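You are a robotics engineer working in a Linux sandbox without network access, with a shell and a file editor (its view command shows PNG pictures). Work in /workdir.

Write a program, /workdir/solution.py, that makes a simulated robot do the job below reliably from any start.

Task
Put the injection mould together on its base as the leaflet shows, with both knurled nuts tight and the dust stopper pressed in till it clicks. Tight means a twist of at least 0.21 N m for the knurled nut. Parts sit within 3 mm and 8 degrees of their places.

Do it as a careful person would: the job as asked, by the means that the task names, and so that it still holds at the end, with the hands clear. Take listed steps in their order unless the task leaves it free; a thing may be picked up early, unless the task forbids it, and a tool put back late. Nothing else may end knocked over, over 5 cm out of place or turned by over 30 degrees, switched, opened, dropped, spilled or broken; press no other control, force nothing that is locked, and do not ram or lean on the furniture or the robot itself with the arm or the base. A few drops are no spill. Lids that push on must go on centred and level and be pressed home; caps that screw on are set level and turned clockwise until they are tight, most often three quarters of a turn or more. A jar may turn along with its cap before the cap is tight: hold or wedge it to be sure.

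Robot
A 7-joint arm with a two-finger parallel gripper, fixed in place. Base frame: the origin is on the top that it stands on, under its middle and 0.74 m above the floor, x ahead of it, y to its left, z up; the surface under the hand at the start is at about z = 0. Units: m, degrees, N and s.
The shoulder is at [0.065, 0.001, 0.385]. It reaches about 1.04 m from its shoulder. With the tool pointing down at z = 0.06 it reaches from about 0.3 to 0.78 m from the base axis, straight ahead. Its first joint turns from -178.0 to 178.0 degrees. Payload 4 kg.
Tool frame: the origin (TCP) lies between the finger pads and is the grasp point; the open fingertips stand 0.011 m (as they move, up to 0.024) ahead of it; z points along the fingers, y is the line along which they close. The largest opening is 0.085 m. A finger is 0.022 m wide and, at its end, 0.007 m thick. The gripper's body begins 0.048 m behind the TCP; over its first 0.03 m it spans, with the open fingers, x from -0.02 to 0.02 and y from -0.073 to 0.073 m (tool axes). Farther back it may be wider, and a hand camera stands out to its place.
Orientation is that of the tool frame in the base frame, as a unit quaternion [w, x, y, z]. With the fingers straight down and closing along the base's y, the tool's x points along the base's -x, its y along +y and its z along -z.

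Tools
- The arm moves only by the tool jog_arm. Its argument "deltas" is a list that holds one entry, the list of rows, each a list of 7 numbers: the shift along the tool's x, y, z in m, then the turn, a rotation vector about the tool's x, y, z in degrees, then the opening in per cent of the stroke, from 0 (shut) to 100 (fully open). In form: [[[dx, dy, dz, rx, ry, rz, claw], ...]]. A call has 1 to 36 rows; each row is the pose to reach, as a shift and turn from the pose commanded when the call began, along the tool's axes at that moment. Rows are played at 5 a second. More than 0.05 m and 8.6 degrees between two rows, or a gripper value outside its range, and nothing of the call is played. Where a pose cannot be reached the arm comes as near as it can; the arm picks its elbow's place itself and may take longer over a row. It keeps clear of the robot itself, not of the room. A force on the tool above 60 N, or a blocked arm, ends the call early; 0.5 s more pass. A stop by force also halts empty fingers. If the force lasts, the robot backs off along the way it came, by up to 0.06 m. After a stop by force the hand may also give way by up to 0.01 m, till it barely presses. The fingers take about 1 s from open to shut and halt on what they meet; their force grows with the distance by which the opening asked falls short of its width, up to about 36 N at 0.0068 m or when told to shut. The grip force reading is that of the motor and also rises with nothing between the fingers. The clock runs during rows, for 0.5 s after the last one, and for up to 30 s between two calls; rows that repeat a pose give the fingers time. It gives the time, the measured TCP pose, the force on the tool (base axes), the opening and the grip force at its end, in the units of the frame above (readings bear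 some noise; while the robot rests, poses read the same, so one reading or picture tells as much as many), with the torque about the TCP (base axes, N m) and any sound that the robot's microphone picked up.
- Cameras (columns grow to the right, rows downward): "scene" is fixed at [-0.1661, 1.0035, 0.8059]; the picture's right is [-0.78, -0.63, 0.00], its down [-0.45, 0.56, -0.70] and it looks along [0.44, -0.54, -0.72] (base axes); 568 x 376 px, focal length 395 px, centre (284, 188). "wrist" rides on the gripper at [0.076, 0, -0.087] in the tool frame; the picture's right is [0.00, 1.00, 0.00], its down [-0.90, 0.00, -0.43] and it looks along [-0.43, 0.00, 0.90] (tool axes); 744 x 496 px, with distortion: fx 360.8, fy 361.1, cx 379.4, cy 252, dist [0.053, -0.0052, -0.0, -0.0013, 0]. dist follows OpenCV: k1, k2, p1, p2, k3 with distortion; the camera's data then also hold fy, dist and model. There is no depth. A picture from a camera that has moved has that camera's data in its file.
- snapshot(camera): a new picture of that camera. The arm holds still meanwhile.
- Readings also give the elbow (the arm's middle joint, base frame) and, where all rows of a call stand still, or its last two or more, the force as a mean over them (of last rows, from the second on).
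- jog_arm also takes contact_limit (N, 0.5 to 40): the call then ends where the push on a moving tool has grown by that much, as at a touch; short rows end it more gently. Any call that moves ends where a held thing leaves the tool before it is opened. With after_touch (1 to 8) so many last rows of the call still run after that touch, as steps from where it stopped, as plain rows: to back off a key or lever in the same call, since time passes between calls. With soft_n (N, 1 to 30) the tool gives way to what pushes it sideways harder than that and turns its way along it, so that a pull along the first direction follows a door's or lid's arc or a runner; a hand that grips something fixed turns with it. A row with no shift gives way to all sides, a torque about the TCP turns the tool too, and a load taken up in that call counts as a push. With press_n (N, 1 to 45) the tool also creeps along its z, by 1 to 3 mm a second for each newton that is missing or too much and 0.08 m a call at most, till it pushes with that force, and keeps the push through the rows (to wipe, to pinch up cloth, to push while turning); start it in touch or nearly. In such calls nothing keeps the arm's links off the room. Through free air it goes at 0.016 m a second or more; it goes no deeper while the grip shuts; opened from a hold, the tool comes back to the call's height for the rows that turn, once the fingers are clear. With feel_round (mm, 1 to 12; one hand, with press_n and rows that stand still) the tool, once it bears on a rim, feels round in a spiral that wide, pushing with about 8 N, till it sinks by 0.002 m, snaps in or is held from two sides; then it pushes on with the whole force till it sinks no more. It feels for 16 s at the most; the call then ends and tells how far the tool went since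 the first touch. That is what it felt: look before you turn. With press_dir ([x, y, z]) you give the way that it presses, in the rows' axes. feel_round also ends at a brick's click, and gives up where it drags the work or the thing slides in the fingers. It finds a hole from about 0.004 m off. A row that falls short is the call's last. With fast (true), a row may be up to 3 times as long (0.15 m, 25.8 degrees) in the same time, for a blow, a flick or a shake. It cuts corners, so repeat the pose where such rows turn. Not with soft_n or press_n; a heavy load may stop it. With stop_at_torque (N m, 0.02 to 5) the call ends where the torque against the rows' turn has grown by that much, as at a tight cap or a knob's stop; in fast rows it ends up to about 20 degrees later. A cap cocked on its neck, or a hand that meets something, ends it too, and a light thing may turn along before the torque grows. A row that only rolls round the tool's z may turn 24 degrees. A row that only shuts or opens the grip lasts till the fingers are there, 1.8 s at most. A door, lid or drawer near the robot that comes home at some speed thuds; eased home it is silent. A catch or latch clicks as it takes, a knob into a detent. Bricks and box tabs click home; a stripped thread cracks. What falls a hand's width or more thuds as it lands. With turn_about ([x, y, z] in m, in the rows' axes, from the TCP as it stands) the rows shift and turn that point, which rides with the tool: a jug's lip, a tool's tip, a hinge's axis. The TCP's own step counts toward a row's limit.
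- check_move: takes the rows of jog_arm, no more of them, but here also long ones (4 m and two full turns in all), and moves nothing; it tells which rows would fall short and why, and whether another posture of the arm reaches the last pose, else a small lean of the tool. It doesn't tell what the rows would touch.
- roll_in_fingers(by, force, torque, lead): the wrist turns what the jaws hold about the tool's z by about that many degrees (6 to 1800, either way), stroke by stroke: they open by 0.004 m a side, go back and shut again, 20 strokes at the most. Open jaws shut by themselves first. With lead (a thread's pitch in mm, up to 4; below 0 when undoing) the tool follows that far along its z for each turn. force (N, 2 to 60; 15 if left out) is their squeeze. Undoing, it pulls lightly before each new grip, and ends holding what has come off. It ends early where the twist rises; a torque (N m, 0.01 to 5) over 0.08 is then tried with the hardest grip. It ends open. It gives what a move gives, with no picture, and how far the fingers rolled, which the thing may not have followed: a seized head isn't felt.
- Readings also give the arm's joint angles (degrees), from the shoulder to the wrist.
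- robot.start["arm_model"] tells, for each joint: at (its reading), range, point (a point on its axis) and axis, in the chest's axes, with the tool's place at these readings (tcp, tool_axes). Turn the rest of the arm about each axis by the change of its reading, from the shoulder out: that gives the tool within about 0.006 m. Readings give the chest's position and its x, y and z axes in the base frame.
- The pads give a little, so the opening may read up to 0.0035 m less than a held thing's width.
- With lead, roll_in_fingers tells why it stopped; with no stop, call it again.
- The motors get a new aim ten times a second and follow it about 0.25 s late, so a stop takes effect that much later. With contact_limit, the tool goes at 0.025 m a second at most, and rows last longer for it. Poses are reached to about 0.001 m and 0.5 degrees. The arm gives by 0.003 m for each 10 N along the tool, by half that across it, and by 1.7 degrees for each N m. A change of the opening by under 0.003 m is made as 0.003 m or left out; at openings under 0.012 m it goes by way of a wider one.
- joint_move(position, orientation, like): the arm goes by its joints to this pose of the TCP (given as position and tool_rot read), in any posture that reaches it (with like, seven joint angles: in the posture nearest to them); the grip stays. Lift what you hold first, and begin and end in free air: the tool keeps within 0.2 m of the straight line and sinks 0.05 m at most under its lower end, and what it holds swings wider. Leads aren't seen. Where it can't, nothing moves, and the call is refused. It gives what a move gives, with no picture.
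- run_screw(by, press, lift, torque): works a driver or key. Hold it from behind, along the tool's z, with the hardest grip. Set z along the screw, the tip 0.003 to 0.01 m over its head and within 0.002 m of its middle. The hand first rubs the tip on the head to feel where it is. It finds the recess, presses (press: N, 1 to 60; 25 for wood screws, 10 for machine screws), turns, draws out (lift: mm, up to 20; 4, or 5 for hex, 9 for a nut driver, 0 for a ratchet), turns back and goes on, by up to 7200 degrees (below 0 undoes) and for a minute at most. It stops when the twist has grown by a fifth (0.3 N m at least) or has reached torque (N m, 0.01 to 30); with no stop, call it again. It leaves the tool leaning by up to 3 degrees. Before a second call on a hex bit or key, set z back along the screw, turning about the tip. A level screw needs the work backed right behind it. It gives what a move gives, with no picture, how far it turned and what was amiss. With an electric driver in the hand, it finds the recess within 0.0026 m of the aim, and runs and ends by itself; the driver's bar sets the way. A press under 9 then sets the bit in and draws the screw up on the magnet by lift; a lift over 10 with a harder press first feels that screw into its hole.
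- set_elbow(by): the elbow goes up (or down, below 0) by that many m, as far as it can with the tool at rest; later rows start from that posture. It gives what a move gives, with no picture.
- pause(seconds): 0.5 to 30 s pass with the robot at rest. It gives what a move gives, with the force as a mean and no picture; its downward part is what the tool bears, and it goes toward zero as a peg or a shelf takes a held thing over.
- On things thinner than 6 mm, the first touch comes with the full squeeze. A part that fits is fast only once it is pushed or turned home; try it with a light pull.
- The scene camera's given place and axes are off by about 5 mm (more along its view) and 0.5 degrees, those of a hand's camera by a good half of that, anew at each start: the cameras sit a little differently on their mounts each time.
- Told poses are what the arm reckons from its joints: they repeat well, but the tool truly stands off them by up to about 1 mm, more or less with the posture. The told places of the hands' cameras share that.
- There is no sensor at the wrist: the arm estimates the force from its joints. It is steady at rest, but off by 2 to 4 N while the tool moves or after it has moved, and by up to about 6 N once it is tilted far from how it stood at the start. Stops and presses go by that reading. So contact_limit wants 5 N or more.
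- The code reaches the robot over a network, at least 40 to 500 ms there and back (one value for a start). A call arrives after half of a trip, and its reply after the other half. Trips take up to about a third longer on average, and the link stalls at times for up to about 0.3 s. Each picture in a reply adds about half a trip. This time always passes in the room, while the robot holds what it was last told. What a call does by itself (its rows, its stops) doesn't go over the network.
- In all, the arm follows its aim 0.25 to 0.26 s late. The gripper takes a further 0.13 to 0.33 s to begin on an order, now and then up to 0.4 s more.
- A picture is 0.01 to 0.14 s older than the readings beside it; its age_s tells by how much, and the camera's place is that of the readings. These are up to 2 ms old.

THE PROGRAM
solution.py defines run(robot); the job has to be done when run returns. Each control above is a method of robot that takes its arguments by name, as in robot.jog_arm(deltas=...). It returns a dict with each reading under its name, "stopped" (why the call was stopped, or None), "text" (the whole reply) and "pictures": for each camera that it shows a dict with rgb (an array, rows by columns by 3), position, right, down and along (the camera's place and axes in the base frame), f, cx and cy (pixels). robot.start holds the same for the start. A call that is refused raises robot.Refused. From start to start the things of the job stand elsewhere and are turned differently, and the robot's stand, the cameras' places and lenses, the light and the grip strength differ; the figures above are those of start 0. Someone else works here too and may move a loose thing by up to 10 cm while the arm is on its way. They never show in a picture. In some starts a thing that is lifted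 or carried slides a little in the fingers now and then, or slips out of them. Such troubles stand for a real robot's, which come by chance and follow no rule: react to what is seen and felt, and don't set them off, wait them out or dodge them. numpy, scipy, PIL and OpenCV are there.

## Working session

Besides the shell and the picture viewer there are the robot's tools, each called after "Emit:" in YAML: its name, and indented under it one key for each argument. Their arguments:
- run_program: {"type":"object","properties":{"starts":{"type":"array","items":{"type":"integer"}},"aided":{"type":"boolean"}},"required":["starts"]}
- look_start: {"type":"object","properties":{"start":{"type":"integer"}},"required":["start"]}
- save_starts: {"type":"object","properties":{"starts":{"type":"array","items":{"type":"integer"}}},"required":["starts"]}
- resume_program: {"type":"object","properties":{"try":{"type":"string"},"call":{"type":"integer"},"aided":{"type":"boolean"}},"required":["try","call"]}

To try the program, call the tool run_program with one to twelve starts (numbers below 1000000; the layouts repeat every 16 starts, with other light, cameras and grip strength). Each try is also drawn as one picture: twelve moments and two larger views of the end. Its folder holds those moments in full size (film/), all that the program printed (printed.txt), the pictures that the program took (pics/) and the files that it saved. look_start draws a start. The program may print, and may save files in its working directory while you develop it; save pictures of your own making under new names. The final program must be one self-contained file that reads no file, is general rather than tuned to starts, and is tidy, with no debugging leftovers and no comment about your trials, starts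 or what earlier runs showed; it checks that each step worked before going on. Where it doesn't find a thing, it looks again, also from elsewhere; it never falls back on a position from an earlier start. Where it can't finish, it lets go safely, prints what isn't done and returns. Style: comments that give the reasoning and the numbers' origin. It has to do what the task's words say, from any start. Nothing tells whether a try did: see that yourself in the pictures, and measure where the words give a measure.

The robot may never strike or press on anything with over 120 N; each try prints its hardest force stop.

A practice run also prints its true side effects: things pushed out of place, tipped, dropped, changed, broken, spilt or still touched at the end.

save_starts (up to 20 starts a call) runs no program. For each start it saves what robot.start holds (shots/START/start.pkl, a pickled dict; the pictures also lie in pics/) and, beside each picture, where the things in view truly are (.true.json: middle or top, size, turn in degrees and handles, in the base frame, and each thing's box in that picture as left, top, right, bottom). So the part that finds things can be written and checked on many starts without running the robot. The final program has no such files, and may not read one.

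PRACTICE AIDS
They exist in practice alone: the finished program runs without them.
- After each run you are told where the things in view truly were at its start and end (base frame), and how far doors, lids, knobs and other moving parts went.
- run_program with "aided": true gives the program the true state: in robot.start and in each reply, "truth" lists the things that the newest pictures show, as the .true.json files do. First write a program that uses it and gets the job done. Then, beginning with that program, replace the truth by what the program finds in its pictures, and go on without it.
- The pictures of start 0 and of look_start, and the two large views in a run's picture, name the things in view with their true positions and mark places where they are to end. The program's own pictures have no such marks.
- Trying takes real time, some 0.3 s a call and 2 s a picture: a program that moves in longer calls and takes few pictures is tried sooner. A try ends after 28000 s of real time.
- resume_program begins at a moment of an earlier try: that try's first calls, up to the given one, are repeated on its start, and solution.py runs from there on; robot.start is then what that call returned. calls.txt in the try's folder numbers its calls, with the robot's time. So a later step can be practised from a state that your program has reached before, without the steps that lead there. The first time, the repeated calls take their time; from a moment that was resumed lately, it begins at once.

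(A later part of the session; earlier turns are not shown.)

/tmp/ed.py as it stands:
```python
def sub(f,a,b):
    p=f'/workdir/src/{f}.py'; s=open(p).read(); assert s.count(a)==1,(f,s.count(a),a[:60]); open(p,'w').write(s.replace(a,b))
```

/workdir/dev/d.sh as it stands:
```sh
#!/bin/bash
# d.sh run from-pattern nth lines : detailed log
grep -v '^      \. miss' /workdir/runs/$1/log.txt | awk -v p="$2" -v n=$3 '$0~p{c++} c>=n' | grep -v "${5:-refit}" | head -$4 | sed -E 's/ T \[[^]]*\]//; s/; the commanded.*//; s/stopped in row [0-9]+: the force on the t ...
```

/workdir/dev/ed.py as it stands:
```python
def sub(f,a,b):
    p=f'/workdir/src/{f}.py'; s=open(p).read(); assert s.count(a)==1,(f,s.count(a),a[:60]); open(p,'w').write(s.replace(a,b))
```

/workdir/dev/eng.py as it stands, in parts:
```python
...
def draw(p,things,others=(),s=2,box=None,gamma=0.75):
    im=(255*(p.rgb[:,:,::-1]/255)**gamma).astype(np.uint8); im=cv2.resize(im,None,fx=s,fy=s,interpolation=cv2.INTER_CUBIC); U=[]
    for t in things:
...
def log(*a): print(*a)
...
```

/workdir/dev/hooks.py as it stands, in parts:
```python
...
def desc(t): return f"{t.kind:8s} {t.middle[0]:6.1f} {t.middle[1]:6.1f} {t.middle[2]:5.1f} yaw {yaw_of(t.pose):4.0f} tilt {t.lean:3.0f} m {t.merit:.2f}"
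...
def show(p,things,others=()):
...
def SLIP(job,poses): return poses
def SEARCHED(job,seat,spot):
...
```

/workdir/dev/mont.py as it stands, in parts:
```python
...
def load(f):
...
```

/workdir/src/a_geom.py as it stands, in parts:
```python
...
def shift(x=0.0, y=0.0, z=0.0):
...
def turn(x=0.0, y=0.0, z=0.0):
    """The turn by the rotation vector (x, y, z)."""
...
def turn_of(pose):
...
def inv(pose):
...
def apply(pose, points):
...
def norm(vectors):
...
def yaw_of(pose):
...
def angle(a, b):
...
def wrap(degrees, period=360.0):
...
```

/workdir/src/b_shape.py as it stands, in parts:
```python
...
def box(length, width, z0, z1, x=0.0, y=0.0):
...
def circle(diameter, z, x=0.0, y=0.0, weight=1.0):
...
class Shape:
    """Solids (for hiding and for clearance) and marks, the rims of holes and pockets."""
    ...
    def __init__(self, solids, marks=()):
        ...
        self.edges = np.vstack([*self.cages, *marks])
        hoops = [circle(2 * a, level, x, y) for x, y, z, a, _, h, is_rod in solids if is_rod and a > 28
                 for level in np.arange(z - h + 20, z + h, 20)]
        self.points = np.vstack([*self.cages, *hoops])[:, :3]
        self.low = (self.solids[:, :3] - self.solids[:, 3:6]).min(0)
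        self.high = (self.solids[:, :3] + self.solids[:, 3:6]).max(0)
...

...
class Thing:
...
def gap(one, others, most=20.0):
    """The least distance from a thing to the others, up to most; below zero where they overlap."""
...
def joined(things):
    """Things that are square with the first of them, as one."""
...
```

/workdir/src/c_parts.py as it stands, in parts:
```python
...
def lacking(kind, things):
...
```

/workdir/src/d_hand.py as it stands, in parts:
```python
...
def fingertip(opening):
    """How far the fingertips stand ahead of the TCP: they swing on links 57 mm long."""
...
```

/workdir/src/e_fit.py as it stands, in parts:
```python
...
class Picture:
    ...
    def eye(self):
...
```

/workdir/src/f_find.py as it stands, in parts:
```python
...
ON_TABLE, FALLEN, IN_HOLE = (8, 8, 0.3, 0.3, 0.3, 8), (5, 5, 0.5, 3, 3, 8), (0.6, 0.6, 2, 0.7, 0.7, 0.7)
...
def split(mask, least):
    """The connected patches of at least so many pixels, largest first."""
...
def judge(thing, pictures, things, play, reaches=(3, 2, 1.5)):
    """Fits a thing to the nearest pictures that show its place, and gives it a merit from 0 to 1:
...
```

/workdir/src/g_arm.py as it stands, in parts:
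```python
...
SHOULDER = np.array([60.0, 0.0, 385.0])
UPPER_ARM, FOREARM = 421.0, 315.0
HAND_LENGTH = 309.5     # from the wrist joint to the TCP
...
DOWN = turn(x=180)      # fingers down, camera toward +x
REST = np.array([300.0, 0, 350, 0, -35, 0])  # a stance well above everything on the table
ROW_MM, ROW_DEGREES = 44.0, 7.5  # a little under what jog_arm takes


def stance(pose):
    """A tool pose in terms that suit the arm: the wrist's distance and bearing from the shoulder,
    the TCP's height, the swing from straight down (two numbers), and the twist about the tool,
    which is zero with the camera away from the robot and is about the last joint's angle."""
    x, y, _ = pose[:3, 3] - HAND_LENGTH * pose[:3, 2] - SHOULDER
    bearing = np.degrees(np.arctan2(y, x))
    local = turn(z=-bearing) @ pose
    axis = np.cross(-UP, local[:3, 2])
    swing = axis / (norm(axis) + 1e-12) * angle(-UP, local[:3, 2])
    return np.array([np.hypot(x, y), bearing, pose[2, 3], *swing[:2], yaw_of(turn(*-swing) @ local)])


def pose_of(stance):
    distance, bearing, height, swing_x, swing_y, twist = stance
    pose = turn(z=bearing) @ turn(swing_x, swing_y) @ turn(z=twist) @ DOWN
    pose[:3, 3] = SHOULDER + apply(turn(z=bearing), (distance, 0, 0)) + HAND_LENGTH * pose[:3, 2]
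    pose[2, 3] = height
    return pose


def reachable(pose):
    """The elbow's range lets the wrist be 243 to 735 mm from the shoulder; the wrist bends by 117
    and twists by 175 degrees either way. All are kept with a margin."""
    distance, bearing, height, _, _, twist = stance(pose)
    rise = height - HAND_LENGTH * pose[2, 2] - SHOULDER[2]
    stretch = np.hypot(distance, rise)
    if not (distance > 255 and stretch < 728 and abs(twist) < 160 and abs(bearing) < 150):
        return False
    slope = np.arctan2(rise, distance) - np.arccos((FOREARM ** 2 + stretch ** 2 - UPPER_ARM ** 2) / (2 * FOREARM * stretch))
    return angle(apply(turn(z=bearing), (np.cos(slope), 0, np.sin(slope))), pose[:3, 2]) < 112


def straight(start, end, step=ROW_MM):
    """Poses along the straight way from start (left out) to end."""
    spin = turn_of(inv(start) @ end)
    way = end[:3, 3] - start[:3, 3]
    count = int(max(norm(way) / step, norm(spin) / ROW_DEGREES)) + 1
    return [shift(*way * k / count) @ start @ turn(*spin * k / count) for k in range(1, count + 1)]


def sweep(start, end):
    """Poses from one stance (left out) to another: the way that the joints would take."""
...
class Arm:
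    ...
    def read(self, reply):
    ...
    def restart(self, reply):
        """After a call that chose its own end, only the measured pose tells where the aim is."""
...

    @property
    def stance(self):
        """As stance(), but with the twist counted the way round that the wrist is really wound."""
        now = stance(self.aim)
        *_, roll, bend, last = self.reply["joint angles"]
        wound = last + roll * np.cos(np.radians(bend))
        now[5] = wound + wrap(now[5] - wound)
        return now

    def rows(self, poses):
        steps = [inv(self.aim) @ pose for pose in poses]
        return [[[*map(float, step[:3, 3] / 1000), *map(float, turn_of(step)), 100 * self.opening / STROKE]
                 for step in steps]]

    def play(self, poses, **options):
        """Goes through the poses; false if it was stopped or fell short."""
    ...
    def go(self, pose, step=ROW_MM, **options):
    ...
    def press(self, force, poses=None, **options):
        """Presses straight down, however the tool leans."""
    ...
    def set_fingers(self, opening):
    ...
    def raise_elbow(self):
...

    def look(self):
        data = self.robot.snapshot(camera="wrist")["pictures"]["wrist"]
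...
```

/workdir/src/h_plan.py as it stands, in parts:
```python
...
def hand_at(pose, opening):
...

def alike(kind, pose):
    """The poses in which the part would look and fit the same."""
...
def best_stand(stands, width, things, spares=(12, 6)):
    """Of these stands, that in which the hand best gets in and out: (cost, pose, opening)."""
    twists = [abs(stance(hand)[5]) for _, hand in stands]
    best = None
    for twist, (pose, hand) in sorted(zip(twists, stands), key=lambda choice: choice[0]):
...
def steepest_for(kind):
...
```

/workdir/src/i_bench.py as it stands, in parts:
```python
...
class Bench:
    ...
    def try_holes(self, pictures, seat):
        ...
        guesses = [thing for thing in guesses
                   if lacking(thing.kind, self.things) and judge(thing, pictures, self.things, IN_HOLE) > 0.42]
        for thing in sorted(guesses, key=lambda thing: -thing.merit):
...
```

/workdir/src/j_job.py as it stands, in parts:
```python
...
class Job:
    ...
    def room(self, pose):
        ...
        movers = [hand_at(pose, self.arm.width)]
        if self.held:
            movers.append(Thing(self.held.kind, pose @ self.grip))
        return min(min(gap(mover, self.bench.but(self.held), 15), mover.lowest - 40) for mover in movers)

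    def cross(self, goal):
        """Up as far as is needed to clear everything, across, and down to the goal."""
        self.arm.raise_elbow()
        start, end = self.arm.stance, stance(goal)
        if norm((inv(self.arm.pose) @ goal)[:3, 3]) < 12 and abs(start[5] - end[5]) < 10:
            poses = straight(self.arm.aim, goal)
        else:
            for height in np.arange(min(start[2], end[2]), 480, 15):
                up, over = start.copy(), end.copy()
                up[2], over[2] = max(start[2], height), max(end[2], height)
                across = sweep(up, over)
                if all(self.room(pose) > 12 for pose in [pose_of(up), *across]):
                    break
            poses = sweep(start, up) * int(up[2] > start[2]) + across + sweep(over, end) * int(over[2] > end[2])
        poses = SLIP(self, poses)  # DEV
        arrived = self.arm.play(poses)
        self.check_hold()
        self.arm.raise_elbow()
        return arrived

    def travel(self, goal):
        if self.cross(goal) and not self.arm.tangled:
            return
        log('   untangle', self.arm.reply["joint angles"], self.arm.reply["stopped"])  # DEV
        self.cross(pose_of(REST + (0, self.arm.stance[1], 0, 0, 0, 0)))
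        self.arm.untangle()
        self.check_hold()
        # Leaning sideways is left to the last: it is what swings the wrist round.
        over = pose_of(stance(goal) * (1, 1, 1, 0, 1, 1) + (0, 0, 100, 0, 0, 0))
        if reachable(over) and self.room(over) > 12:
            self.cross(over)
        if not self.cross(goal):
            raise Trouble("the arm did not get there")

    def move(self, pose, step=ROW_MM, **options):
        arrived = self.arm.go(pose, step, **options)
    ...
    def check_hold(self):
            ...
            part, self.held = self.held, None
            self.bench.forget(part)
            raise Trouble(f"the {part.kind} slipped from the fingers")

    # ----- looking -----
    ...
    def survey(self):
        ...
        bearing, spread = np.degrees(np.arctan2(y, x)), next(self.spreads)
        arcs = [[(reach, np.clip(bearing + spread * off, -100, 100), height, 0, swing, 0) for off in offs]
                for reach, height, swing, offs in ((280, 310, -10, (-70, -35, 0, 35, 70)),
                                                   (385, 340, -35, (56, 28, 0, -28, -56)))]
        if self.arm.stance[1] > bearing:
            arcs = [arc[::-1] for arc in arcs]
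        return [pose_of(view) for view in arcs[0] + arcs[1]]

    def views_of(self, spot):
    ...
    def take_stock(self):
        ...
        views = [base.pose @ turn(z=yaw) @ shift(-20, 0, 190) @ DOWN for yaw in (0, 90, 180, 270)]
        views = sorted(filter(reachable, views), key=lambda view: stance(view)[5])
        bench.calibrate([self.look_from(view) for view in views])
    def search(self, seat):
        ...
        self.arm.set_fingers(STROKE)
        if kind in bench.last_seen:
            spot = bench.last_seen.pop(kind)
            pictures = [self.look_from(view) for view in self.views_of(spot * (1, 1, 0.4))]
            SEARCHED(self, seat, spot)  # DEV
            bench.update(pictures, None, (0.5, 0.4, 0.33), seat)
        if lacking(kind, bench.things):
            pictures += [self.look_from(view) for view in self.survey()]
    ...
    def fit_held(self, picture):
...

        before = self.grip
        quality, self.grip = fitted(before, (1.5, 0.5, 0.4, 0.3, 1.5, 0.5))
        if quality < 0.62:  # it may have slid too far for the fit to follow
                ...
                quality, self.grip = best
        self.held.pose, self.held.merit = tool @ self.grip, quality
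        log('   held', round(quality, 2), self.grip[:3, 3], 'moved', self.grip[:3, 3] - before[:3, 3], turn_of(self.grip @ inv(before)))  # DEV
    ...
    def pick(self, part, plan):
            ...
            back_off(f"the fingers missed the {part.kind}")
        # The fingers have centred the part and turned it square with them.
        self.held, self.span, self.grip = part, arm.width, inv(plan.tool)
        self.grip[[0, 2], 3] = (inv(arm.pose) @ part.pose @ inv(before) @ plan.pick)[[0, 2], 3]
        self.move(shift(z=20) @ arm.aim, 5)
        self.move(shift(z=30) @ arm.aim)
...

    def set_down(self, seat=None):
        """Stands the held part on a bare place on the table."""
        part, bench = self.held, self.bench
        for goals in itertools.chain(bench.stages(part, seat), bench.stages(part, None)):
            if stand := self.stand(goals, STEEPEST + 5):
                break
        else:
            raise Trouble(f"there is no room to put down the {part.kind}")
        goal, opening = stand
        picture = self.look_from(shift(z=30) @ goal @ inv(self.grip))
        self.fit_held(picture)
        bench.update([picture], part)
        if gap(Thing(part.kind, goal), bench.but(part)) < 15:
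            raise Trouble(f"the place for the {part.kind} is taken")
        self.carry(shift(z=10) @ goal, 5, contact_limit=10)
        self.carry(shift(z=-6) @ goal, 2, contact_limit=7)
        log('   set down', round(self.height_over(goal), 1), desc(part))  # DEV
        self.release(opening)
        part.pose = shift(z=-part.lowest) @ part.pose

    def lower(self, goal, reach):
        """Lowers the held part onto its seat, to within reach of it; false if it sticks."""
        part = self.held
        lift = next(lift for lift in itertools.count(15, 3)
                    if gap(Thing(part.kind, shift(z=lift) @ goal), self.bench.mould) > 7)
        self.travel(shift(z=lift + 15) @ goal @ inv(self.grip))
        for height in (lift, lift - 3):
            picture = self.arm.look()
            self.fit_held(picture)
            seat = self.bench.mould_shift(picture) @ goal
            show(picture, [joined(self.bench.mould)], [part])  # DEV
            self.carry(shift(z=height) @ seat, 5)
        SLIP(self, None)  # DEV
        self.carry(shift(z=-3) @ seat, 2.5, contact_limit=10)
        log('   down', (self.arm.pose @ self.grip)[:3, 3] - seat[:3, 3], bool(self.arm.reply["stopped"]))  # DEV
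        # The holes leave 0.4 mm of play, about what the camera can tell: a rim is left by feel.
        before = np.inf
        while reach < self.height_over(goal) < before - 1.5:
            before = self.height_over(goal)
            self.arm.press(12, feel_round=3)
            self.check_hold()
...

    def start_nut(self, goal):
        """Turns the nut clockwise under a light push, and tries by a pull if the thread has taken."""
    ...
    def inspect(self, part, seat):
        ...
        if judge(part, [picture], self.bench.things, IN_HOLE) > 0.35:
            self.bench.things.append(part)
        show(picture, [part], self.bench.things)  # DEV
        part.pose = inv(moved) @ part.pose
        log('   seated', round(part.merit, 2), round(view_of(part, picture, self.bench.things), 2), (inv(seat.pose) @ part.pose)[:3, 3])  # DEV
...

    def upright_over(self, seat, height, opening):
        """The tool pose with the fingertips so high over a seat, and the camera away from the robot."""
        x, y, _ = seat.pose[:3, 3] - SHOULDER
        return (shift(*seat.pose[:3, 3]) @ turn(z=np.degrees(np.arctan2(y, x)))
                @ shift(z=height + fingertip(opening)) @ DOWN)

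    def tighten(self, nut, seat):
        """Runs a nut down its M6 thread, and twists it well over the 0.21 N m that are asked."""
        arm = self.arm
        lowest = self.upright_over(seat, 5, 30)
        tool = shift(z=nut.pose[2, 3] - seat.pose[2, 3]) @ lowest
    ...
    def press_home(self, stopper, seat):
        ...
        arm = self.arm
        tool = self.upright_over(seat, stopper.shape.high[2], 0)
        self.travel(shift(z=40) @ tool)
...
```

View /tmp/a.png

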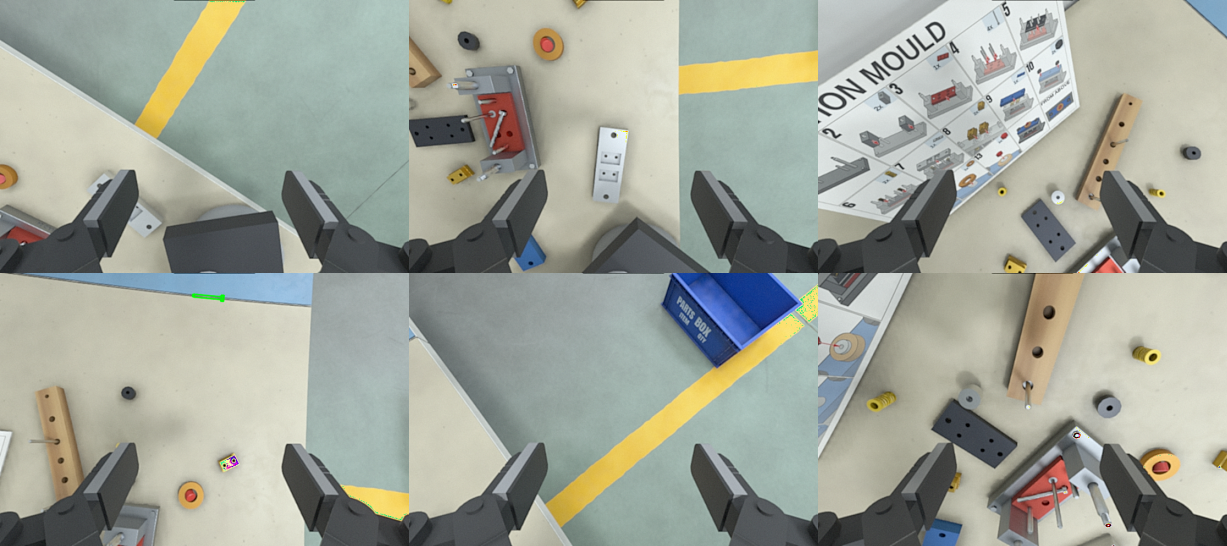

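```bash
cd /workdir && sed -i 's/im=(255\*(p.rgb\[:,:,::-1\]\/255)/im=(255*(np.clip(p.rgb[:,:,::-1],0,255)\/255)/' dev/eng.py; dev/d.sh 019_start2 '===== retainer' 1 46 | sed -E 's/ q \[[^]]*\]//'
```

```text
===== retainer (0, 0, 32)
 . t 430.5 p [472.8 155.8 182.4] F [1.6, 1.1, 1.2] w 85.1 g 0.1 
 plan retainer 464.1 301.4 4.9 yaw 127 tilt 0 m 0.73 (array([505.33, 36.71, 22.73, 0.01, 0.2 , -89.71]), 56, 68)
 . t 433.1 p [464.6 301.8 92.4] F [0.8, 0.3, 0.7] w 85.1 g 0.0 
 . picture 65
 . view 54
 plan retainer 463.8 301.4 5.0 yaw 127 tilt 0 m 0.89 (array([504.91, 36.72, 22.8 , 0.02, 0.18, -89.75]), 56, 68)
 . t 435.0 p [464. 301.8 93. ] F [0.9, 0.1, -0.1] w 85.1 g 0.0 
 . t 436.9 p [464. 301.8 93. ] F [0.8, 0.0, -0.1] w 68.5 g 0.0 
 . t 440.3 p [464. 301.3 28.8] F [1.4, 1.0, 0.4] w 68.5 g 0.1 
 . t 442.0 p [463.9 301.5 23.6] F [1.3, 0.7, 0.6] w 68.5 g 0.2 
 . picture 66
 last look 1.0 0 0.87
 . t 444.2 p [463.9 301.4 23.6] F [1.1, 1.5, 0.4] w 56.0 g 35.1 
 grasp 56.0 tilt 0
 . t 446.0 p [463.5 301.2 43.1] F [1.1, 0.2, -1.8] w 56.0 g 34.9 
 . t 447.1 p [464.1 301.3 72.8] F [1.8, 1.1, -2.0] w 56.0 g 35.2 
 . picture 67
 held 0.7 [ 0.62 0.2 24.59] moved [0.47 0.2 1.09] [0.04 0.53 0.13]
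 . view 55
 . t 451.9 p [467.2 133.6 125. ] F [1.3, 0.5, 9.8] w 56.0 g 35.2 
 . picture 68
 held 0.73 [-0.74 -0.11 24.83] moved [-1.36 -0.31 0.24] [-0.06 -7.44 0.02]
 . view 56
 mould 0.59 [-0.08 -0.18 -0.18] [-0.01 0.04 -0.01]
 . view 57
 . t 453.9 p [472.8 134. 119.4] F [3.8, 1.8, 28.1] w 56.0 g 35.7 
 . picture 69
 held poor 0.27
 held 0.77 [-2.45 -0.07 21.83] moved [-1.71 0.04 -3. ] [ 0.03 -16.08 -0.18]
 . view 58
 mould 0.65 [-0.41 -0.31 -0.07] [-0.01 -0.02 0.06]
 . view 59
 . t 467.4 p [461.8 129.6 96.9] F [6.7, 4.3, 29.6] w 56.0 g 35.0 
 . t 468.7 p [463. 129.9 94. ] F [0.0, -1.0, 2.7] w 56.0 g 35.0 STOP
 . t 470.0 p [462.9 129.8 94. ] F [-0.1, -1.1, 2.5] w 56.0 g 35.2 
 down [ 1.44 0.97 41.22] False
 . t 487.2 p [465.3 129.2 93.3] F [0.7, 0.1, 6.6] w 56.0 g 34.5 the tool went since the first touch: [0.0017, -0.0007, -0.
 felt [ 3.99 0.16 40.52] 
 . t 488.9 p [464.6 128. 103.1] F [0.3, -0.3, -0.3] w 56.0 g 35.0 
!! trouble there is no room to put down the retainer [464.6 128. 103.1] 488.9
 . t 501.8 p [463.9 128.6 162.9] F [1.8, -0.4, -0.7] w 55.7 g 34.6 
!! trouble there is no room to put down the retainer [463.9 128.6 162.9] 501.8
 . t 515.8 p [464.5 128.6 222.7] F [0.6, 0.2, -0.8] w 55.7 g 34.3 
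```

```bash
cd /workdir && dev/d.sh 019_start0 'searched' 1 42 'refit\|picture\|view' | sed -E 's/ F \[[^]]*\]//; s/ g [0-9.]+//'
```

```text
 searched ['spacer 81.0 653.6 27.8 yaw -9 tilt 90 m 0.54']
 . t 192.2 p [ 29.9 649.3 223.9] w 85.2 q [ 100 56 20 51 -17 75 -101] 
 plan spacer 81.0 653.6 27.8 yaw -9 tilt 90 m 0.54 (array([383.63, 93.48, 45.83, -11.57, -51.02, -12.48]), 26, 38)
 . t 198.7 p [ 67.5 569.2 88.4] w 85.2 q [108 62 18 127 -6 -56 -20] 
 plan spacer 81.8 653.2 27.7 yaw -9 tilt 90 m 0.91 (array([380.78, 93.11, 45.42, -10.95, -51.75, -11.98]), 26, 38)
 . t 201.8 p [ 69.1 569. 88.1] w 85.2 q [108 62 17 127 -6 -57 -20] 
 . t 203.8 p [ 69. 569.3 87.5] w 37.6 q [109 63 17 127 -7 -58 -20] 
 . t 207.1 p [ 76.9 620. 48.8] w 37.6 q [106 68 17 115 -6 -52 -20] 
 . t 208.7 p [ 77.4 624.7 45.6] w 37.6 q [106 69 17 114 -6 -51 -20] 
 last look 1.0 0 0.78
 . t 210.6 p [ 77.1 624.7 45.7] w 26.0 q [106 69 17 114 -6 -51 -20] 
 grasp 26.0 tilt 53
 . t 212.3 p [ 77. 624.7 65.7] w 26.0 q [106 66 17 116 -6 -50 -20] 
 . t 213.3 p [ 77.4 624. 95.1] w 26.0 q [106 61 18 118 -5 -48 -19] 
 held 0.82 [18.71 0.48 54.75] moved [0.17 0.48 0.04] [ 0.12 -0.48 -0.12]
 . t 220.5 p [ 20.5 633.6 130. ] w 26.0 q [ 81 70 -56 76 -93 -78 175] out of reach, approached as far as the arm can: row 1
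 . t 221.3 p [ 21. 633.8 130.3] w 26.0 q [ 81 70 -56 76 -94 -78 175] out of reach, approached as far as the arm can: row 1
 untangle [80.7, 70.4, -56.5, 75.5, -93.5, -77.6, 175.3] None
 . t 222.2 p [ 21. 633.8 130.3] w 26.0 q [ 81 70 -56 76 -94 -78 175] out of reach, approached as far as the arm can: row 1
 . t 224.8 p [-73.2 458.9 350.2] w 26.0 q [ 46 40 -93 120 -102 -52 110] 
 . t 227.4 p [-73.7 459.4 350.4] w 26.0 q [ 66 12 -47 120 -146 -19 148] out of reach, approached as far as the arm can: row
!! trouble it found no way there; nothing moved [-73.7 459.4 350.4] 227.4
 . t 228.4 p [-73.7 459.4 350.3] w 26.0 q [ 66 12 -47 120 -146 -19 148] 
 . t 232.5 p [-20.1 518.6 84.6] w 26.0 q [ 75 83 -49 44 -154 -94 135] 
 . t 233.9 p [-20.1 518.6 85.7] w 26.0 q [ 80 79 -31 44 -170 -92 142] out of reach, approached as far as the arm can: row 
 untangle [79.5, 78.8, -31.2, 43.9, -169.6, -92.2, 141.9] None
 . t 235.0 p [-20.1 519. 85.3] w 26.0 q [ 81 78 -25 44 -175 -92 144] out of reach, approached as far as the arm can: row 1
 . t 238.2 p [ 70.1 477. 350.2] w 26.0 q [ 39 15 -59 120 -135 -21 138] 
!! trouble it found no way there; nothing moved [ 70.1 477. 350.2] 238.2
 . t 239.2 p [ 70. 477.3 350. ] w 26.0 q [ 39 15 -59 120 -135 -22 138] 
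 . t 242.8 p [-33.4 487.3 94.9] w 0.0 q [ 93 80 -43 46 -136 -104 174] heard: thud|stopped in row 12: the held thing left t
 . t 244.0 p [-33.2 487.2 94.8] w 0.0 q [ 93 80 -43 46 -136 -104 174] 
!! trouble the spacer slipped from the fingers [-33.2 487.2 94.8] 244.0
 . t 246.0 p [-33.2 487.5 155.3] w 0.0 q [ 93 75 -45 46 -137 -108 174] 
 . t 248.5 p [-33.2 487.1 154.3] w 85.2 q [ 92 75 -45 46 -137 -108 174] 
 . t 249.4 p [-33.3 487.1 154.3] w 85.2 q [ 92 75 -45 46 -137 -108 174] out of reach, approached as far as the arm can: row
 . t 254.6 p [-26. 475.4 181. ] w 85.2 q [ 93 54 -22 72 -159 -78 18] 
 . t 259.7 p [-24. 472.9 208.2] w 85.2 q [ 87 41 -22 90 -162 -58 -143] 
 . t 261.7 p [-23.4 472. 215.3] w 85.2 q [ 96 36 -6 94 -176 -51 -175] out of reach, approached as far as the arm can: row 7 (
```

```bash
cd /workdir && grep -n 'stance\|pose_of\|REST\b\|sweep(' src/[h-j]_*.py | cut -c1-150; python - <<'E'
exec(open('/workdir/dev/ed.py').read())
s=open('src/g_arm.py').read()
a=s.index('REST = np.array'); b=s.index('def straight(')
s=s[:a]+'''ROW_MM, ROW_DEGREES = 44.0, 7.5  # a little under what jog_arm takes
SIDE, ROLL, BEND, TWIST = 3, 4, 5, 6  # places in a stance


def forearm(distance, bearing, height):
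    """The frame at the wrist whose z points back along the forearm, with the elbow up."""
    rise = height - SHOULDER[2]
    stretch = np.hypot(distance, rise)
    corner = np.arccos(np.clip((FOREARM ** 2 + stretch ** 2 - UPPER_ARM ** 2) / (2 * FOREARM * stretch), -1, 1))
    return (shift(*SHOULDER) @ turn(z=bearing) @ shift(distance, 0, rise)
            @ turn(y=np.degrees(corner - np.arctan2(rise, distance)) - 90))


def stance(pose):
    """A tool pose in terms that suit the arm: the wrist's distance, bearing and height, a small
    sideways lean that is left to the elbow, and the angles of the wrist's three joints."""
    wrist = apply(pose, (0, 0, -HAND_LENGTH))
    x, y, _ = wrist - SHOULDER
    place = np.hypot(x, y), np.degrees(np.arctan2(y, x)), wrist[2]
    local = inv(forearm(*place)) @ pose @ DOWN
    side = np.clip(np.degrees(np.arctan2(-local[1, 2], abs(local[2, 2]))), -4, 4)
    local = turn(x=-side) @ local
    roll = wrap(np.degrees(np.arctan2(local[1, 2].round(6), local[0, 2])), 180) if abs(side) == 4 else 0.0
    local = turn(z=-roll) @ local
    bend = np.degrees(np.arctan2(local[0, 2], local[2, 2]))
    return np.array([*place, side, roll, bend, yaw_of(turn(y=-bend) @ local)])


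def pose_of(stance):
    *place, side, roll, bend, twist = stance
    return forearm(*place) @ turn(x=side) @ turn(z=roll) @ turn(y=bend) @ turn(z=twist) @ DOWN @ shift(z=HAND_LENGTH)


def leaning(distance, bearing, height, lean):
    """The tool pose with the wrist so far out and the TCP so high, leaning away from the robot."""
    pose = shift(*SHOULDER) @ turn(z=bearing) @ shift(distance) @ turn(y=-lean) @ DOWN @ shift(z=HAND_LENGTH)
    return shift(z=height - pose[2, 3]) @ pose


def reachable(pose):
    """The elbow's range lets the wrist be 243 to 735 mm from the shoulder; the wrist bends by 117
    and twists by 175 degrees either way. All are kept with a margin."""
    distance, bearing, height, _, _, bend, twist = stance(pose)
    return (distance > 255 and np.hypot(distance, height - SHOULDER[2]) < 728
            and abs(bearing) < 150 and abs(bend) < 112 and abs(twist) < 160)


'''+s[b:]
a=s.index('    @property\n    def stance(self)'); b=s.index('    def rows(self')
s=s[:a]+'''    def stance_near(self, pose):
        """The wrist can reach a pose in two ways, half a turn apart; this is the one it is nearer to."""
        joints, one = np.array(self.reply["joint angles"][4:]), stance(pose)
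        other = one * (1, 1, 1, 1, 1, -1, 1) + (0, 0, 0, 0, np.copysign(180, joints[0]), 0, 180)
        near = min(one, other, key=lambda way: abs(way[ROLL] - joints[0]) + 3 * abs(way[BEND] - joints[1]))
        wound = joints[0] + joints[2] - near[ROLL]
        near[TWIST] = wound + wrap(near[TWIST] - wound)
        return near

'''+s[b:]
a=s.index('    @property\n    def tangled'); b=s.index('    def look(self')
s=s[:a]+'''    @property
    def tangled(self):
        """Where the tool comes in line with the forearm, the wrist's first joint may swing half
        round; it is then close to its end, and so is the last joint."""
        return abs(self.reply["joint angles"][4]) > 120

    def untangle(self):
        """With the tool nearly in line with the forearm, those two joints turn back on the spot."""
        x, y, z, w = Rotation.from_matrix(self.aim[:3, :3]).as_quat().tolist()
        with contextlib.suppress(self.robot.Refused):
            self.restart(self.robot.joint_move(position=(self.aim[:3, 3] / 1000).tolist(), orientation=[w, x, y, z],
                                               like=[float(stance(self.aim)[1]), 8, 0, 122, 0, 15, 0]))

'''+s[b:]
open('src/g_arm.py','w').write(s)
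s=open('src/j_job.py').read()
a=s.index('    def cross(self'); b=s.index('    def move(self')
s=s[:a]+'''    def cross(self, goal):
        """Up as far as is needed to clear everything, across, and down to the goal."""
        arm = self.arm
        arm.raise_elbow()
        step = inv(arm.aim) @ goal
        if norm(step[:3, 3]) < 12 and norm(turn_of(step)) < 10 and not arm.tangled:
            poses = straight(arm.aim, goal)
        else:
            for height in np.arange(min(arm.aim[2, 3], goal[2, 3]), 480, 15):
                up, over = (shift(z=max(height - pose[2, 3], 0)) @ pose for pose in (arm.aim, goal))
                across = sweep(arm.stance_near(up), stance(over))
                if all(self.room(pose) > 12 for pose in [up, *across]):
                    break
            poses = (straight(arm.aim, up) * int(height > arm.aim[2, 3]) + across
                     + straight(over, goal) * int(height > goal[2, 3]))
        poses = SLIP(self, poses)  # DEV
        arrived = arm.play(poses)
        self.check_hold()
        arm.raise_elbow()
        return arrived

    def travel(self, goal):
        if self.cross(goal) and not self.arm.tangled:
            return
        log('   untangle', self.arm.reply["joint angles"], self.arm.reply["stopped"], stance(goal))  # DEV
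        self.cross(leaning(300, np.clip(stance(self.arm.aim)[1], -70, 70), 350, 35))
        if self.arm.tangled:
            self.arm.untangle()
            log('   joint move', self.arm.reply["joint angles"])  # DEV
            self.check_hold()
        if not self.cross(goal):
            raise Trouble("the arm did not get there")

'''+s[b:]
open('src/j_job.py','w').write(s)
sub('j_job','''        arcs = [[(reach, np.clip(bearing + spread * off, -100, 100), height, 0, swing, 0) for off in offs]
                for reach, height, swing, offs in ((280, 310, -10, (-70, -35, 0, 35, 70)),
                                                   (385, 340, -35, (56, 28, 0, -28, -56)))]
        if self.arm.stance[1] > bearing:
            arcs = [arc[::-1] for arc in arcs]
        return [pose_of(view) for view in arcs[0] + arcs[1]]
''','''        way = -1 if stance(self.arm.aim)[1] > bearing else 1
        return [leaning(reach, np.clip(bearing + way * spread * off, -100, 100), height, lean)
                for reach, height, lean, offs in ((280, 310, 10, (-70, -35, 0, 35, 70)),
                                                  (385, 340, 35, (56, 28, 0, -28, -56))) for off in offs]
''')
sub('j_job','key=lambda view: stance(view)[5])','key=lambda view: stance(view)[TWIST])')
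sub('h_plan','''    twists = [abs(stance(hand)[5]) for _, hand in stands]
''','''    twists = [abs(stance(hand)[TWIST]) + abs(stance(hand)[ROLL]) / 2 for _, hand in stands]
''')
sub('b_shape','''        hoops = [circle(2 * a, level, x, y) for x, y, z, a, _, h, is_rod in solids if is_rod and a > 28
                 for level in np.arange(z - h + 20, z + h, 20)]
        self.points = np.vstack([*self.cages, *hoops])[:, :3]
''','''        # Clearance is told from points on the shapes, so long cylinders get hoops between their ends.
        hoops = [circle(2 * a, level, x, y)[::1 if a > 28 else 3] for x, y, z, a, _, h, is_rod in solids if is_rod
                 for level in np.arange(z - h, z + h - 2, 20 if a > 28 else 8)[1:]]
        self.points = np.vstack([*self.cages, *hoops])[:, :3]
''')
E
cat > /tmp/t.py <<'E'
exec(open('/workdir/dev/eng.py').read())
import re
rng=np.random.default_rng(0); E=[]
for _ in range(500):
    p=shift(*rng.uniform((300,-300,20),(700,300,300)))@turn(*rng.uniform(-1,1,2)*rng.choice([0,2,8,40]))@turn(z=rng.uniform(-180,180))@DOWN
    E.append(np.abs(pose_of(stance(p))-p).max())
print(max(E))
for n in (3,12,21,23,31,32):
    p=pickle.load(open(f'runs/019_start0/p{n:03d}.pkl','rb'))[1]
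    L=open('runs/019_start0/log.txt').read().split(f'picture {n}\n')[0]; print(stance(p).round(),re.findall(r' q (\[[^]]*\])',L)[-1])
E
python /tmp/t.py
```

```text
src/h_plan.py:84:    twists = [abs(stance(hand)[5]) for _, hand in stands]
src/i_bench.py:128:            if (all(other.shape.distance(apply(inv(other.pose), [spot + 10 * UP]))[0] > room for other in self.but(part))
src/j_job.py:39:        start, end = self.arm.stance, stance(goal)
src/j_job.py:46:                across = sweep(up, over)
src/j_job.py:47:                if all(self.room(pose) > 12 for pose in [pose_of(up), *across]):
src/j_job.py:49:            poses = sweep(start, up) * int(up[2] > start[2]) + across + sweep(over, end) * int(over[2] > end[2])
src/j_job.py:60:        self.cross(pose_of(REST + (0, self.arm.stance[1], 0, 0, 0, 0)))
src/j_job.py:64:        over = pose_of(stance(goal) * (1, 1, 1, 0, 1, 1) + (0, 0, 100, 0, 0, 0))
src/j_job.py:108:        if self.arm.stance[1] > bearing:
src/j_job.py:110:        return [pose_of(view) for view in arcs[0] + arcs[1]]
src/j_job.py:135:        views = sorted(filter(reachable, views), key=lambda view: stance(view)[5])
src/j_job.py:186:            log(' plan', desc(part), plan and (stance(plan.pick @ plan.tool), plan.width, plan.opening))  # DEV
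0.0001397673202632177
[281.  56. 615.   0.   0.  43.   0.] [ 54   4  -2 123   0  43   0]
[450.  70. 499.  -0.   0.  42. -70.] [ 67  35  -4 103   4  42 -73]
[631.  95. 420.   0.   0.  57.  -5.] [102  61  16  63 -17  58   5]
[394.  64. 500.  -0.   0.  37.  26.] [ 76  30  17 114 -13  37  40]
[329.  95. 278.  -4. -11. -58.  -6.] [108  62  18 127  -6 -56 -20]
[382.  93. 233.  -4. -10. -53.  -5.] [106  69  17 114  -6 -51 -20]
```

```bash
cd /workdir && python - <<'E'
exec(open('/workdir/dev/ed.py').read())
s=open('src/j_job.py').read()
a=s.index('        before = self.grip\n'); b=s.index('        self.held.pose, self.held.merit')
s=s[:a]+'''        before, tip = self.grip, fingertip(self.span)
        quality, self.grip = fitted(before, (1.5, 0.5, 0.4, 0.3, 1.5, 0.5))
        if quality < 0.65:  # it may have slid too far for the fit to follow
            log('   held poor', round(quality, 2))  # DEV
            pinch, best = shift(z=tip - 5), quality + 0.03
            for x, z, swivel in itertools.product(range(-15, 16, 3), range(-3, 22, 3), range(-30, 31, 10)):
                found, grip = fitted(shift(x, 0, z) @ pinch @ turn(y=swivel) @ inv(pinch) @ before, (3, 0.5, 3, 0.3, 5, 0.5))
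                slide, points = inv(pinch) @ grip @ inv(before) @ pinch, apply(grip, self.held.shape.points)
                # Stray edges fit some pose or other, so a long slide needs better evidence.
                score = found - 0.01 * norm(slide[:3, 3]) - 0.003 * norm(turn_of(slide))
                if found > 0.55 and score > best and ((abs(points[:, 0]) < 11) & (points[:, 2] < tip - 2)).any():
                    best, quality, self.grip = score, found, grip
'''+s[b:]
a=s.index('    def set_down(self'); b=s.index('    def start_nut(self')
s=s[:a]+'''    def set_down(self, seat=None):
        """Stands or lays the held part on a bare place on the table."""
        part, bench = self.held, self.bench
        for goals in itertools.chain(bench.stages(part, seat), bench.stages(part, None)):
            if stand := self.stand(goals, STEEPEST + 5):
                break
        else:
            return self.let_lie()
        goal, opening = stand
        picture = self.look_from(shift(z=30) @ goal @ inv(self.grip))
        self.fit_held(picture)
        bench.update([picture], part)
        if gap(Thing(part.kind, goal), bench.but(part)) < 15:
            raise Trouble(f"the place for the {part.kind} is taken")
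        if not self.stand([goal], STEEPEST + 10):  # it has slid meanwhile
            return self.let_lie()
        self.carry(shift(z=12) @ goal, 5, contact_limit=10)
        self.carry(shift(z=-6) @ goal, 2, contact_limit=7)
        log('   set down', round(self.height_over(goal), 1), desc(part))  # DEV
        sure = part.merit > 0.4 and abs(self.height_over(goal)) < 4
        self.release(opening)
        part.pose = shift(z=-part.lowest) @ part.pose
        if not sure:
            bench.forget(part)

    def let_lie(self):
        """Lowers the held part onto a bare place just as it hangs, to be looked for afresh."""
        part, arm = self.held, self.arm
        spots = self.bench.free_spots(part)
        if spots:
            self.travel(self.upright_over(spots[0], 90, self.span))
        arm.go(shift(z=2 - hand_at(arm.pose, self.span).lowest) @ arm.pose, 3, contact_limit=7)
        log('   let lie', arm.pose[:3, 3])  # DEV
        self.release(self.span + 12)
        self.bench.forget(part)

    def lower(self, goal, reach):
        """Lowers the held part onto its seat, to within reach of it; false if it sticks."""
        part = self.held
        # It hovers as low as it can with room to shift sideways.
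        lift = next((lift + 3 for lift in range(120, 12, -3)
                     if gap(Thing(part.kind, shift(z=lift) @ goal), self.bench.mould) < 7), 15)
        self.travel(shift(z=lift + 15) @ goal @ inv(self.grip))
        for height in (lift, lift - 3):
            picture = self.arm.look()
            self.fit_held(picture)
            if part.merit < 0.4 or not self.stand([goal], steepest_for(part.kind) + 10):
                return False
            seat = self.bench.mould_shift(picture) @ goal
            show(picture, [joined(self.bench.mould)], [part])  # DEV
            self.carry(shift(z=height) @ seat, 5)
        SLIP(self, None)  # DEV
        for depth in (3, 15):  # the second only if it has met nothing yet
            self.carry(shift(z=-depth) @ seat, 2.5, contact_limit=10)
            if self.height_over(goal) > -2:
                break
        log('   down', (self.arm.pose @ self.grip)[:3, 3] - seat[:3, 3], bool(self.arm.reply["stopped"]))  # DEV
        # The holes leave 0.4 mm of play, about what the camera can tell: a rim is left by feel.
        before = np.inf
        while reach < self.height_over(goal) < before - 1.5 and norm((part.pose - seat)[:2, 3]) < 5:
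            before = self.height_over(goal)
            self.arm.press(12, feel_round=3)
            self.check_hold()
            log('   felt', (self.arm.pose @ self.grip)[:3, 3] - seat[:3, 3], str(self.arm.reply["stopped"])[18:70])  # DEV
        if before < np.inf:  # it may have given way in the fingers instead of sinking in
            self.fit_held(self.arm.look())
        if (-14 < self.height_over(goal) < max(reach, 4.5) and norm((part.pose - seat)[:2, 3]) < 5
                and angle(part.pose[:3, 2], seat[:3, 2]) < 10):
            return True
        self.move(shift(z=lift + 5 - self.height_over(goal)) @ self.arm.pose, 4)
        return False

'''+s[b:]
open('src/j_job.py','w').write(s)
sub('j_job','''    def upright_over(self, seat, height, opening):
        """The tool pose with the fingertips so high over a seat, and the camera away from the robot."""
        x, y, _ = seat.pose[:3, 3] - SHOULDER
        return (shift(*seat.pose[:3, 3]) @ turn(z=np.degrees(np.arctan2(y, x)))
                @ shift(z=height + fingertip(opening)) @ DOWN)

''','')
sub('h_plan','''def alike(kind, pose):''','''def upright_over(spot, height, opening):
    """The tool pose with the fingertips so high over a spot, and the camera away from the robot."""
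    x, y, _ = spot - SHOULDER
    return shift(*spot) @ turn(z=np.degrees(np.arctan2(y, x))) @ shift(z=height + fingertip(opening)) @ DOWN


def alike(kind, pose):''')
sub('j_job','self.upright_over(spots[0]','upright_over(spots[0]')
sub('j_job','self.upright_over(seat, 5, 30)','upright_over(seat.pose[:3, 3], 5, 30)')
sub('j_job','self.upright_over(seat, stopper','upright_over(seat.pose[:3, 3], stopper')
sub('j_job','''        if self.held:
            with contextlib.suppress(Trouble):
                self.set_down()
        if self.held:  # there is no bare place for it, so it is lowered onto what lies below
            self.arm.go(shift(z=-self.held.lowest - 3) @ self.arm.pose, 3, contact_limit=7)
            self.release(self.span + 10)
        self.rise(80)
''','''        for put_down in (self.set_down, self.let_lie):
            if self.held:
                with contextlib.suppress(Trouble):
                    put_down()
        self.rise(80)
''')
sub('j_job','''        # The fingers have centred the part and turned it square with them.
        self.held, self.span, self.grip = part, arm.width, inv(plan.tool)
        self.grip[[0, 2], 3] = (inv(arm.pose) @ part.pose @ inv(before) @ plan.pick)[[0, 2], 3]
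''','''        self.held, self.span, self.grip = part, arm.width, inv(arm.pose) @ part.pose
        if arm.width < plan.width + 1.5:  # the fingers have centred the part and turned it square with them
            slide = inv(arm.pose) @ part.pose @ inv(before) @ plan.pick @ plan.tool
            self.grip = shift(slide[0, 3], 0, slide[2, 3]) @ inv(plan.tool)
''')
# search: the rack as well
sub('j_job','''        if kind in bench.last_seen:
            spot = bench.last_seen.pop(kind)
            pictures = [self.look_from(view) for view in self.views_of(spot * (1, 1, 0.4))]
            SEARCHED(self, seat, spot)  # DEV
            bench.update(pictures, None, (0.5, 0.4, 0.33), seat)
''','''        spots = [bench.last_seen.pop(kind)] if kind in bench.last_seen else []
        for spot in spots + [rack.middle for rack in bench.known("rack") if kind == "pin"]:
            if lacking(kind, bench.things):
                pictures = [self.look_from(view) for view in self.views_of(spot * (1, 1, 0.4))]
                SEARCHED(self, seat, spot)  # DEV
                bench.update(pictures, None, (0.5, 0.4, 0.33), seat)
''')
sub('j_job','''            self.bench.things.append(part)
        show(''','''            self.bench.things.append(part)
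            del self.bench.last_seen[part.kind]
        show(''')
sub('j_job','''        self.bench.forget(part)
        picture = self.arm.look()
''','''        self.bench.forget(part)
        picture = self.arm.look()
''')
sub('i_bench','''                   if lacking(thing.kind, self.things) and judge(thing, pictures, self.things, IN_HOLE) > 0.42]''','''                   if lacking(thing.kind, self.things) and judge(thing, pictures, self.things, IN_HOLE) > 0.42]''')
E
cat > dev/x4.py <<'E'

def run(robot):
    job=Job(robot); arm=job.arm; rng=np.random.default_rng(int(robot.start['position'][0]*1e4)%1000)
    job.bench.things.append(Thing('prop',np.eye(4),Shape([box(900,1600,0,130,x=560)]))) if 0 else None
    arm.set_fingers(20); n=0
    y0=stance(arm.aim)[1]
    while n<45:
        lean=rng.choice([0,0,15,30,45,52]); r=rng.uniform(280,600)
        g=turn(z=y0+rng.uniform(-25,25))@shift(r,0,rng.uniform(310,330))@turn(z=rng.uniform(0,360))@turn(y=lean*rng.choice([1,-1]))@DOWN
        low=shift(z=-270)@g
        if not(all(map(reachable,(g,low))) and job.room(g)>12 and norm(g[:2,3])<700): continue
        n+=1
        try: job.travel(g)
        except Trouble as t: log('TROUBLE',t)
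        log('AT',lean,stance(g).round().astype(int),np.round(arm.reply['joint angles']).astype(int))
E
sed -i 's/job.bench.things.append.*//' dev/x4.py; EXP=dev/x4.py python dev/build.py
```

```text
(no output)
```

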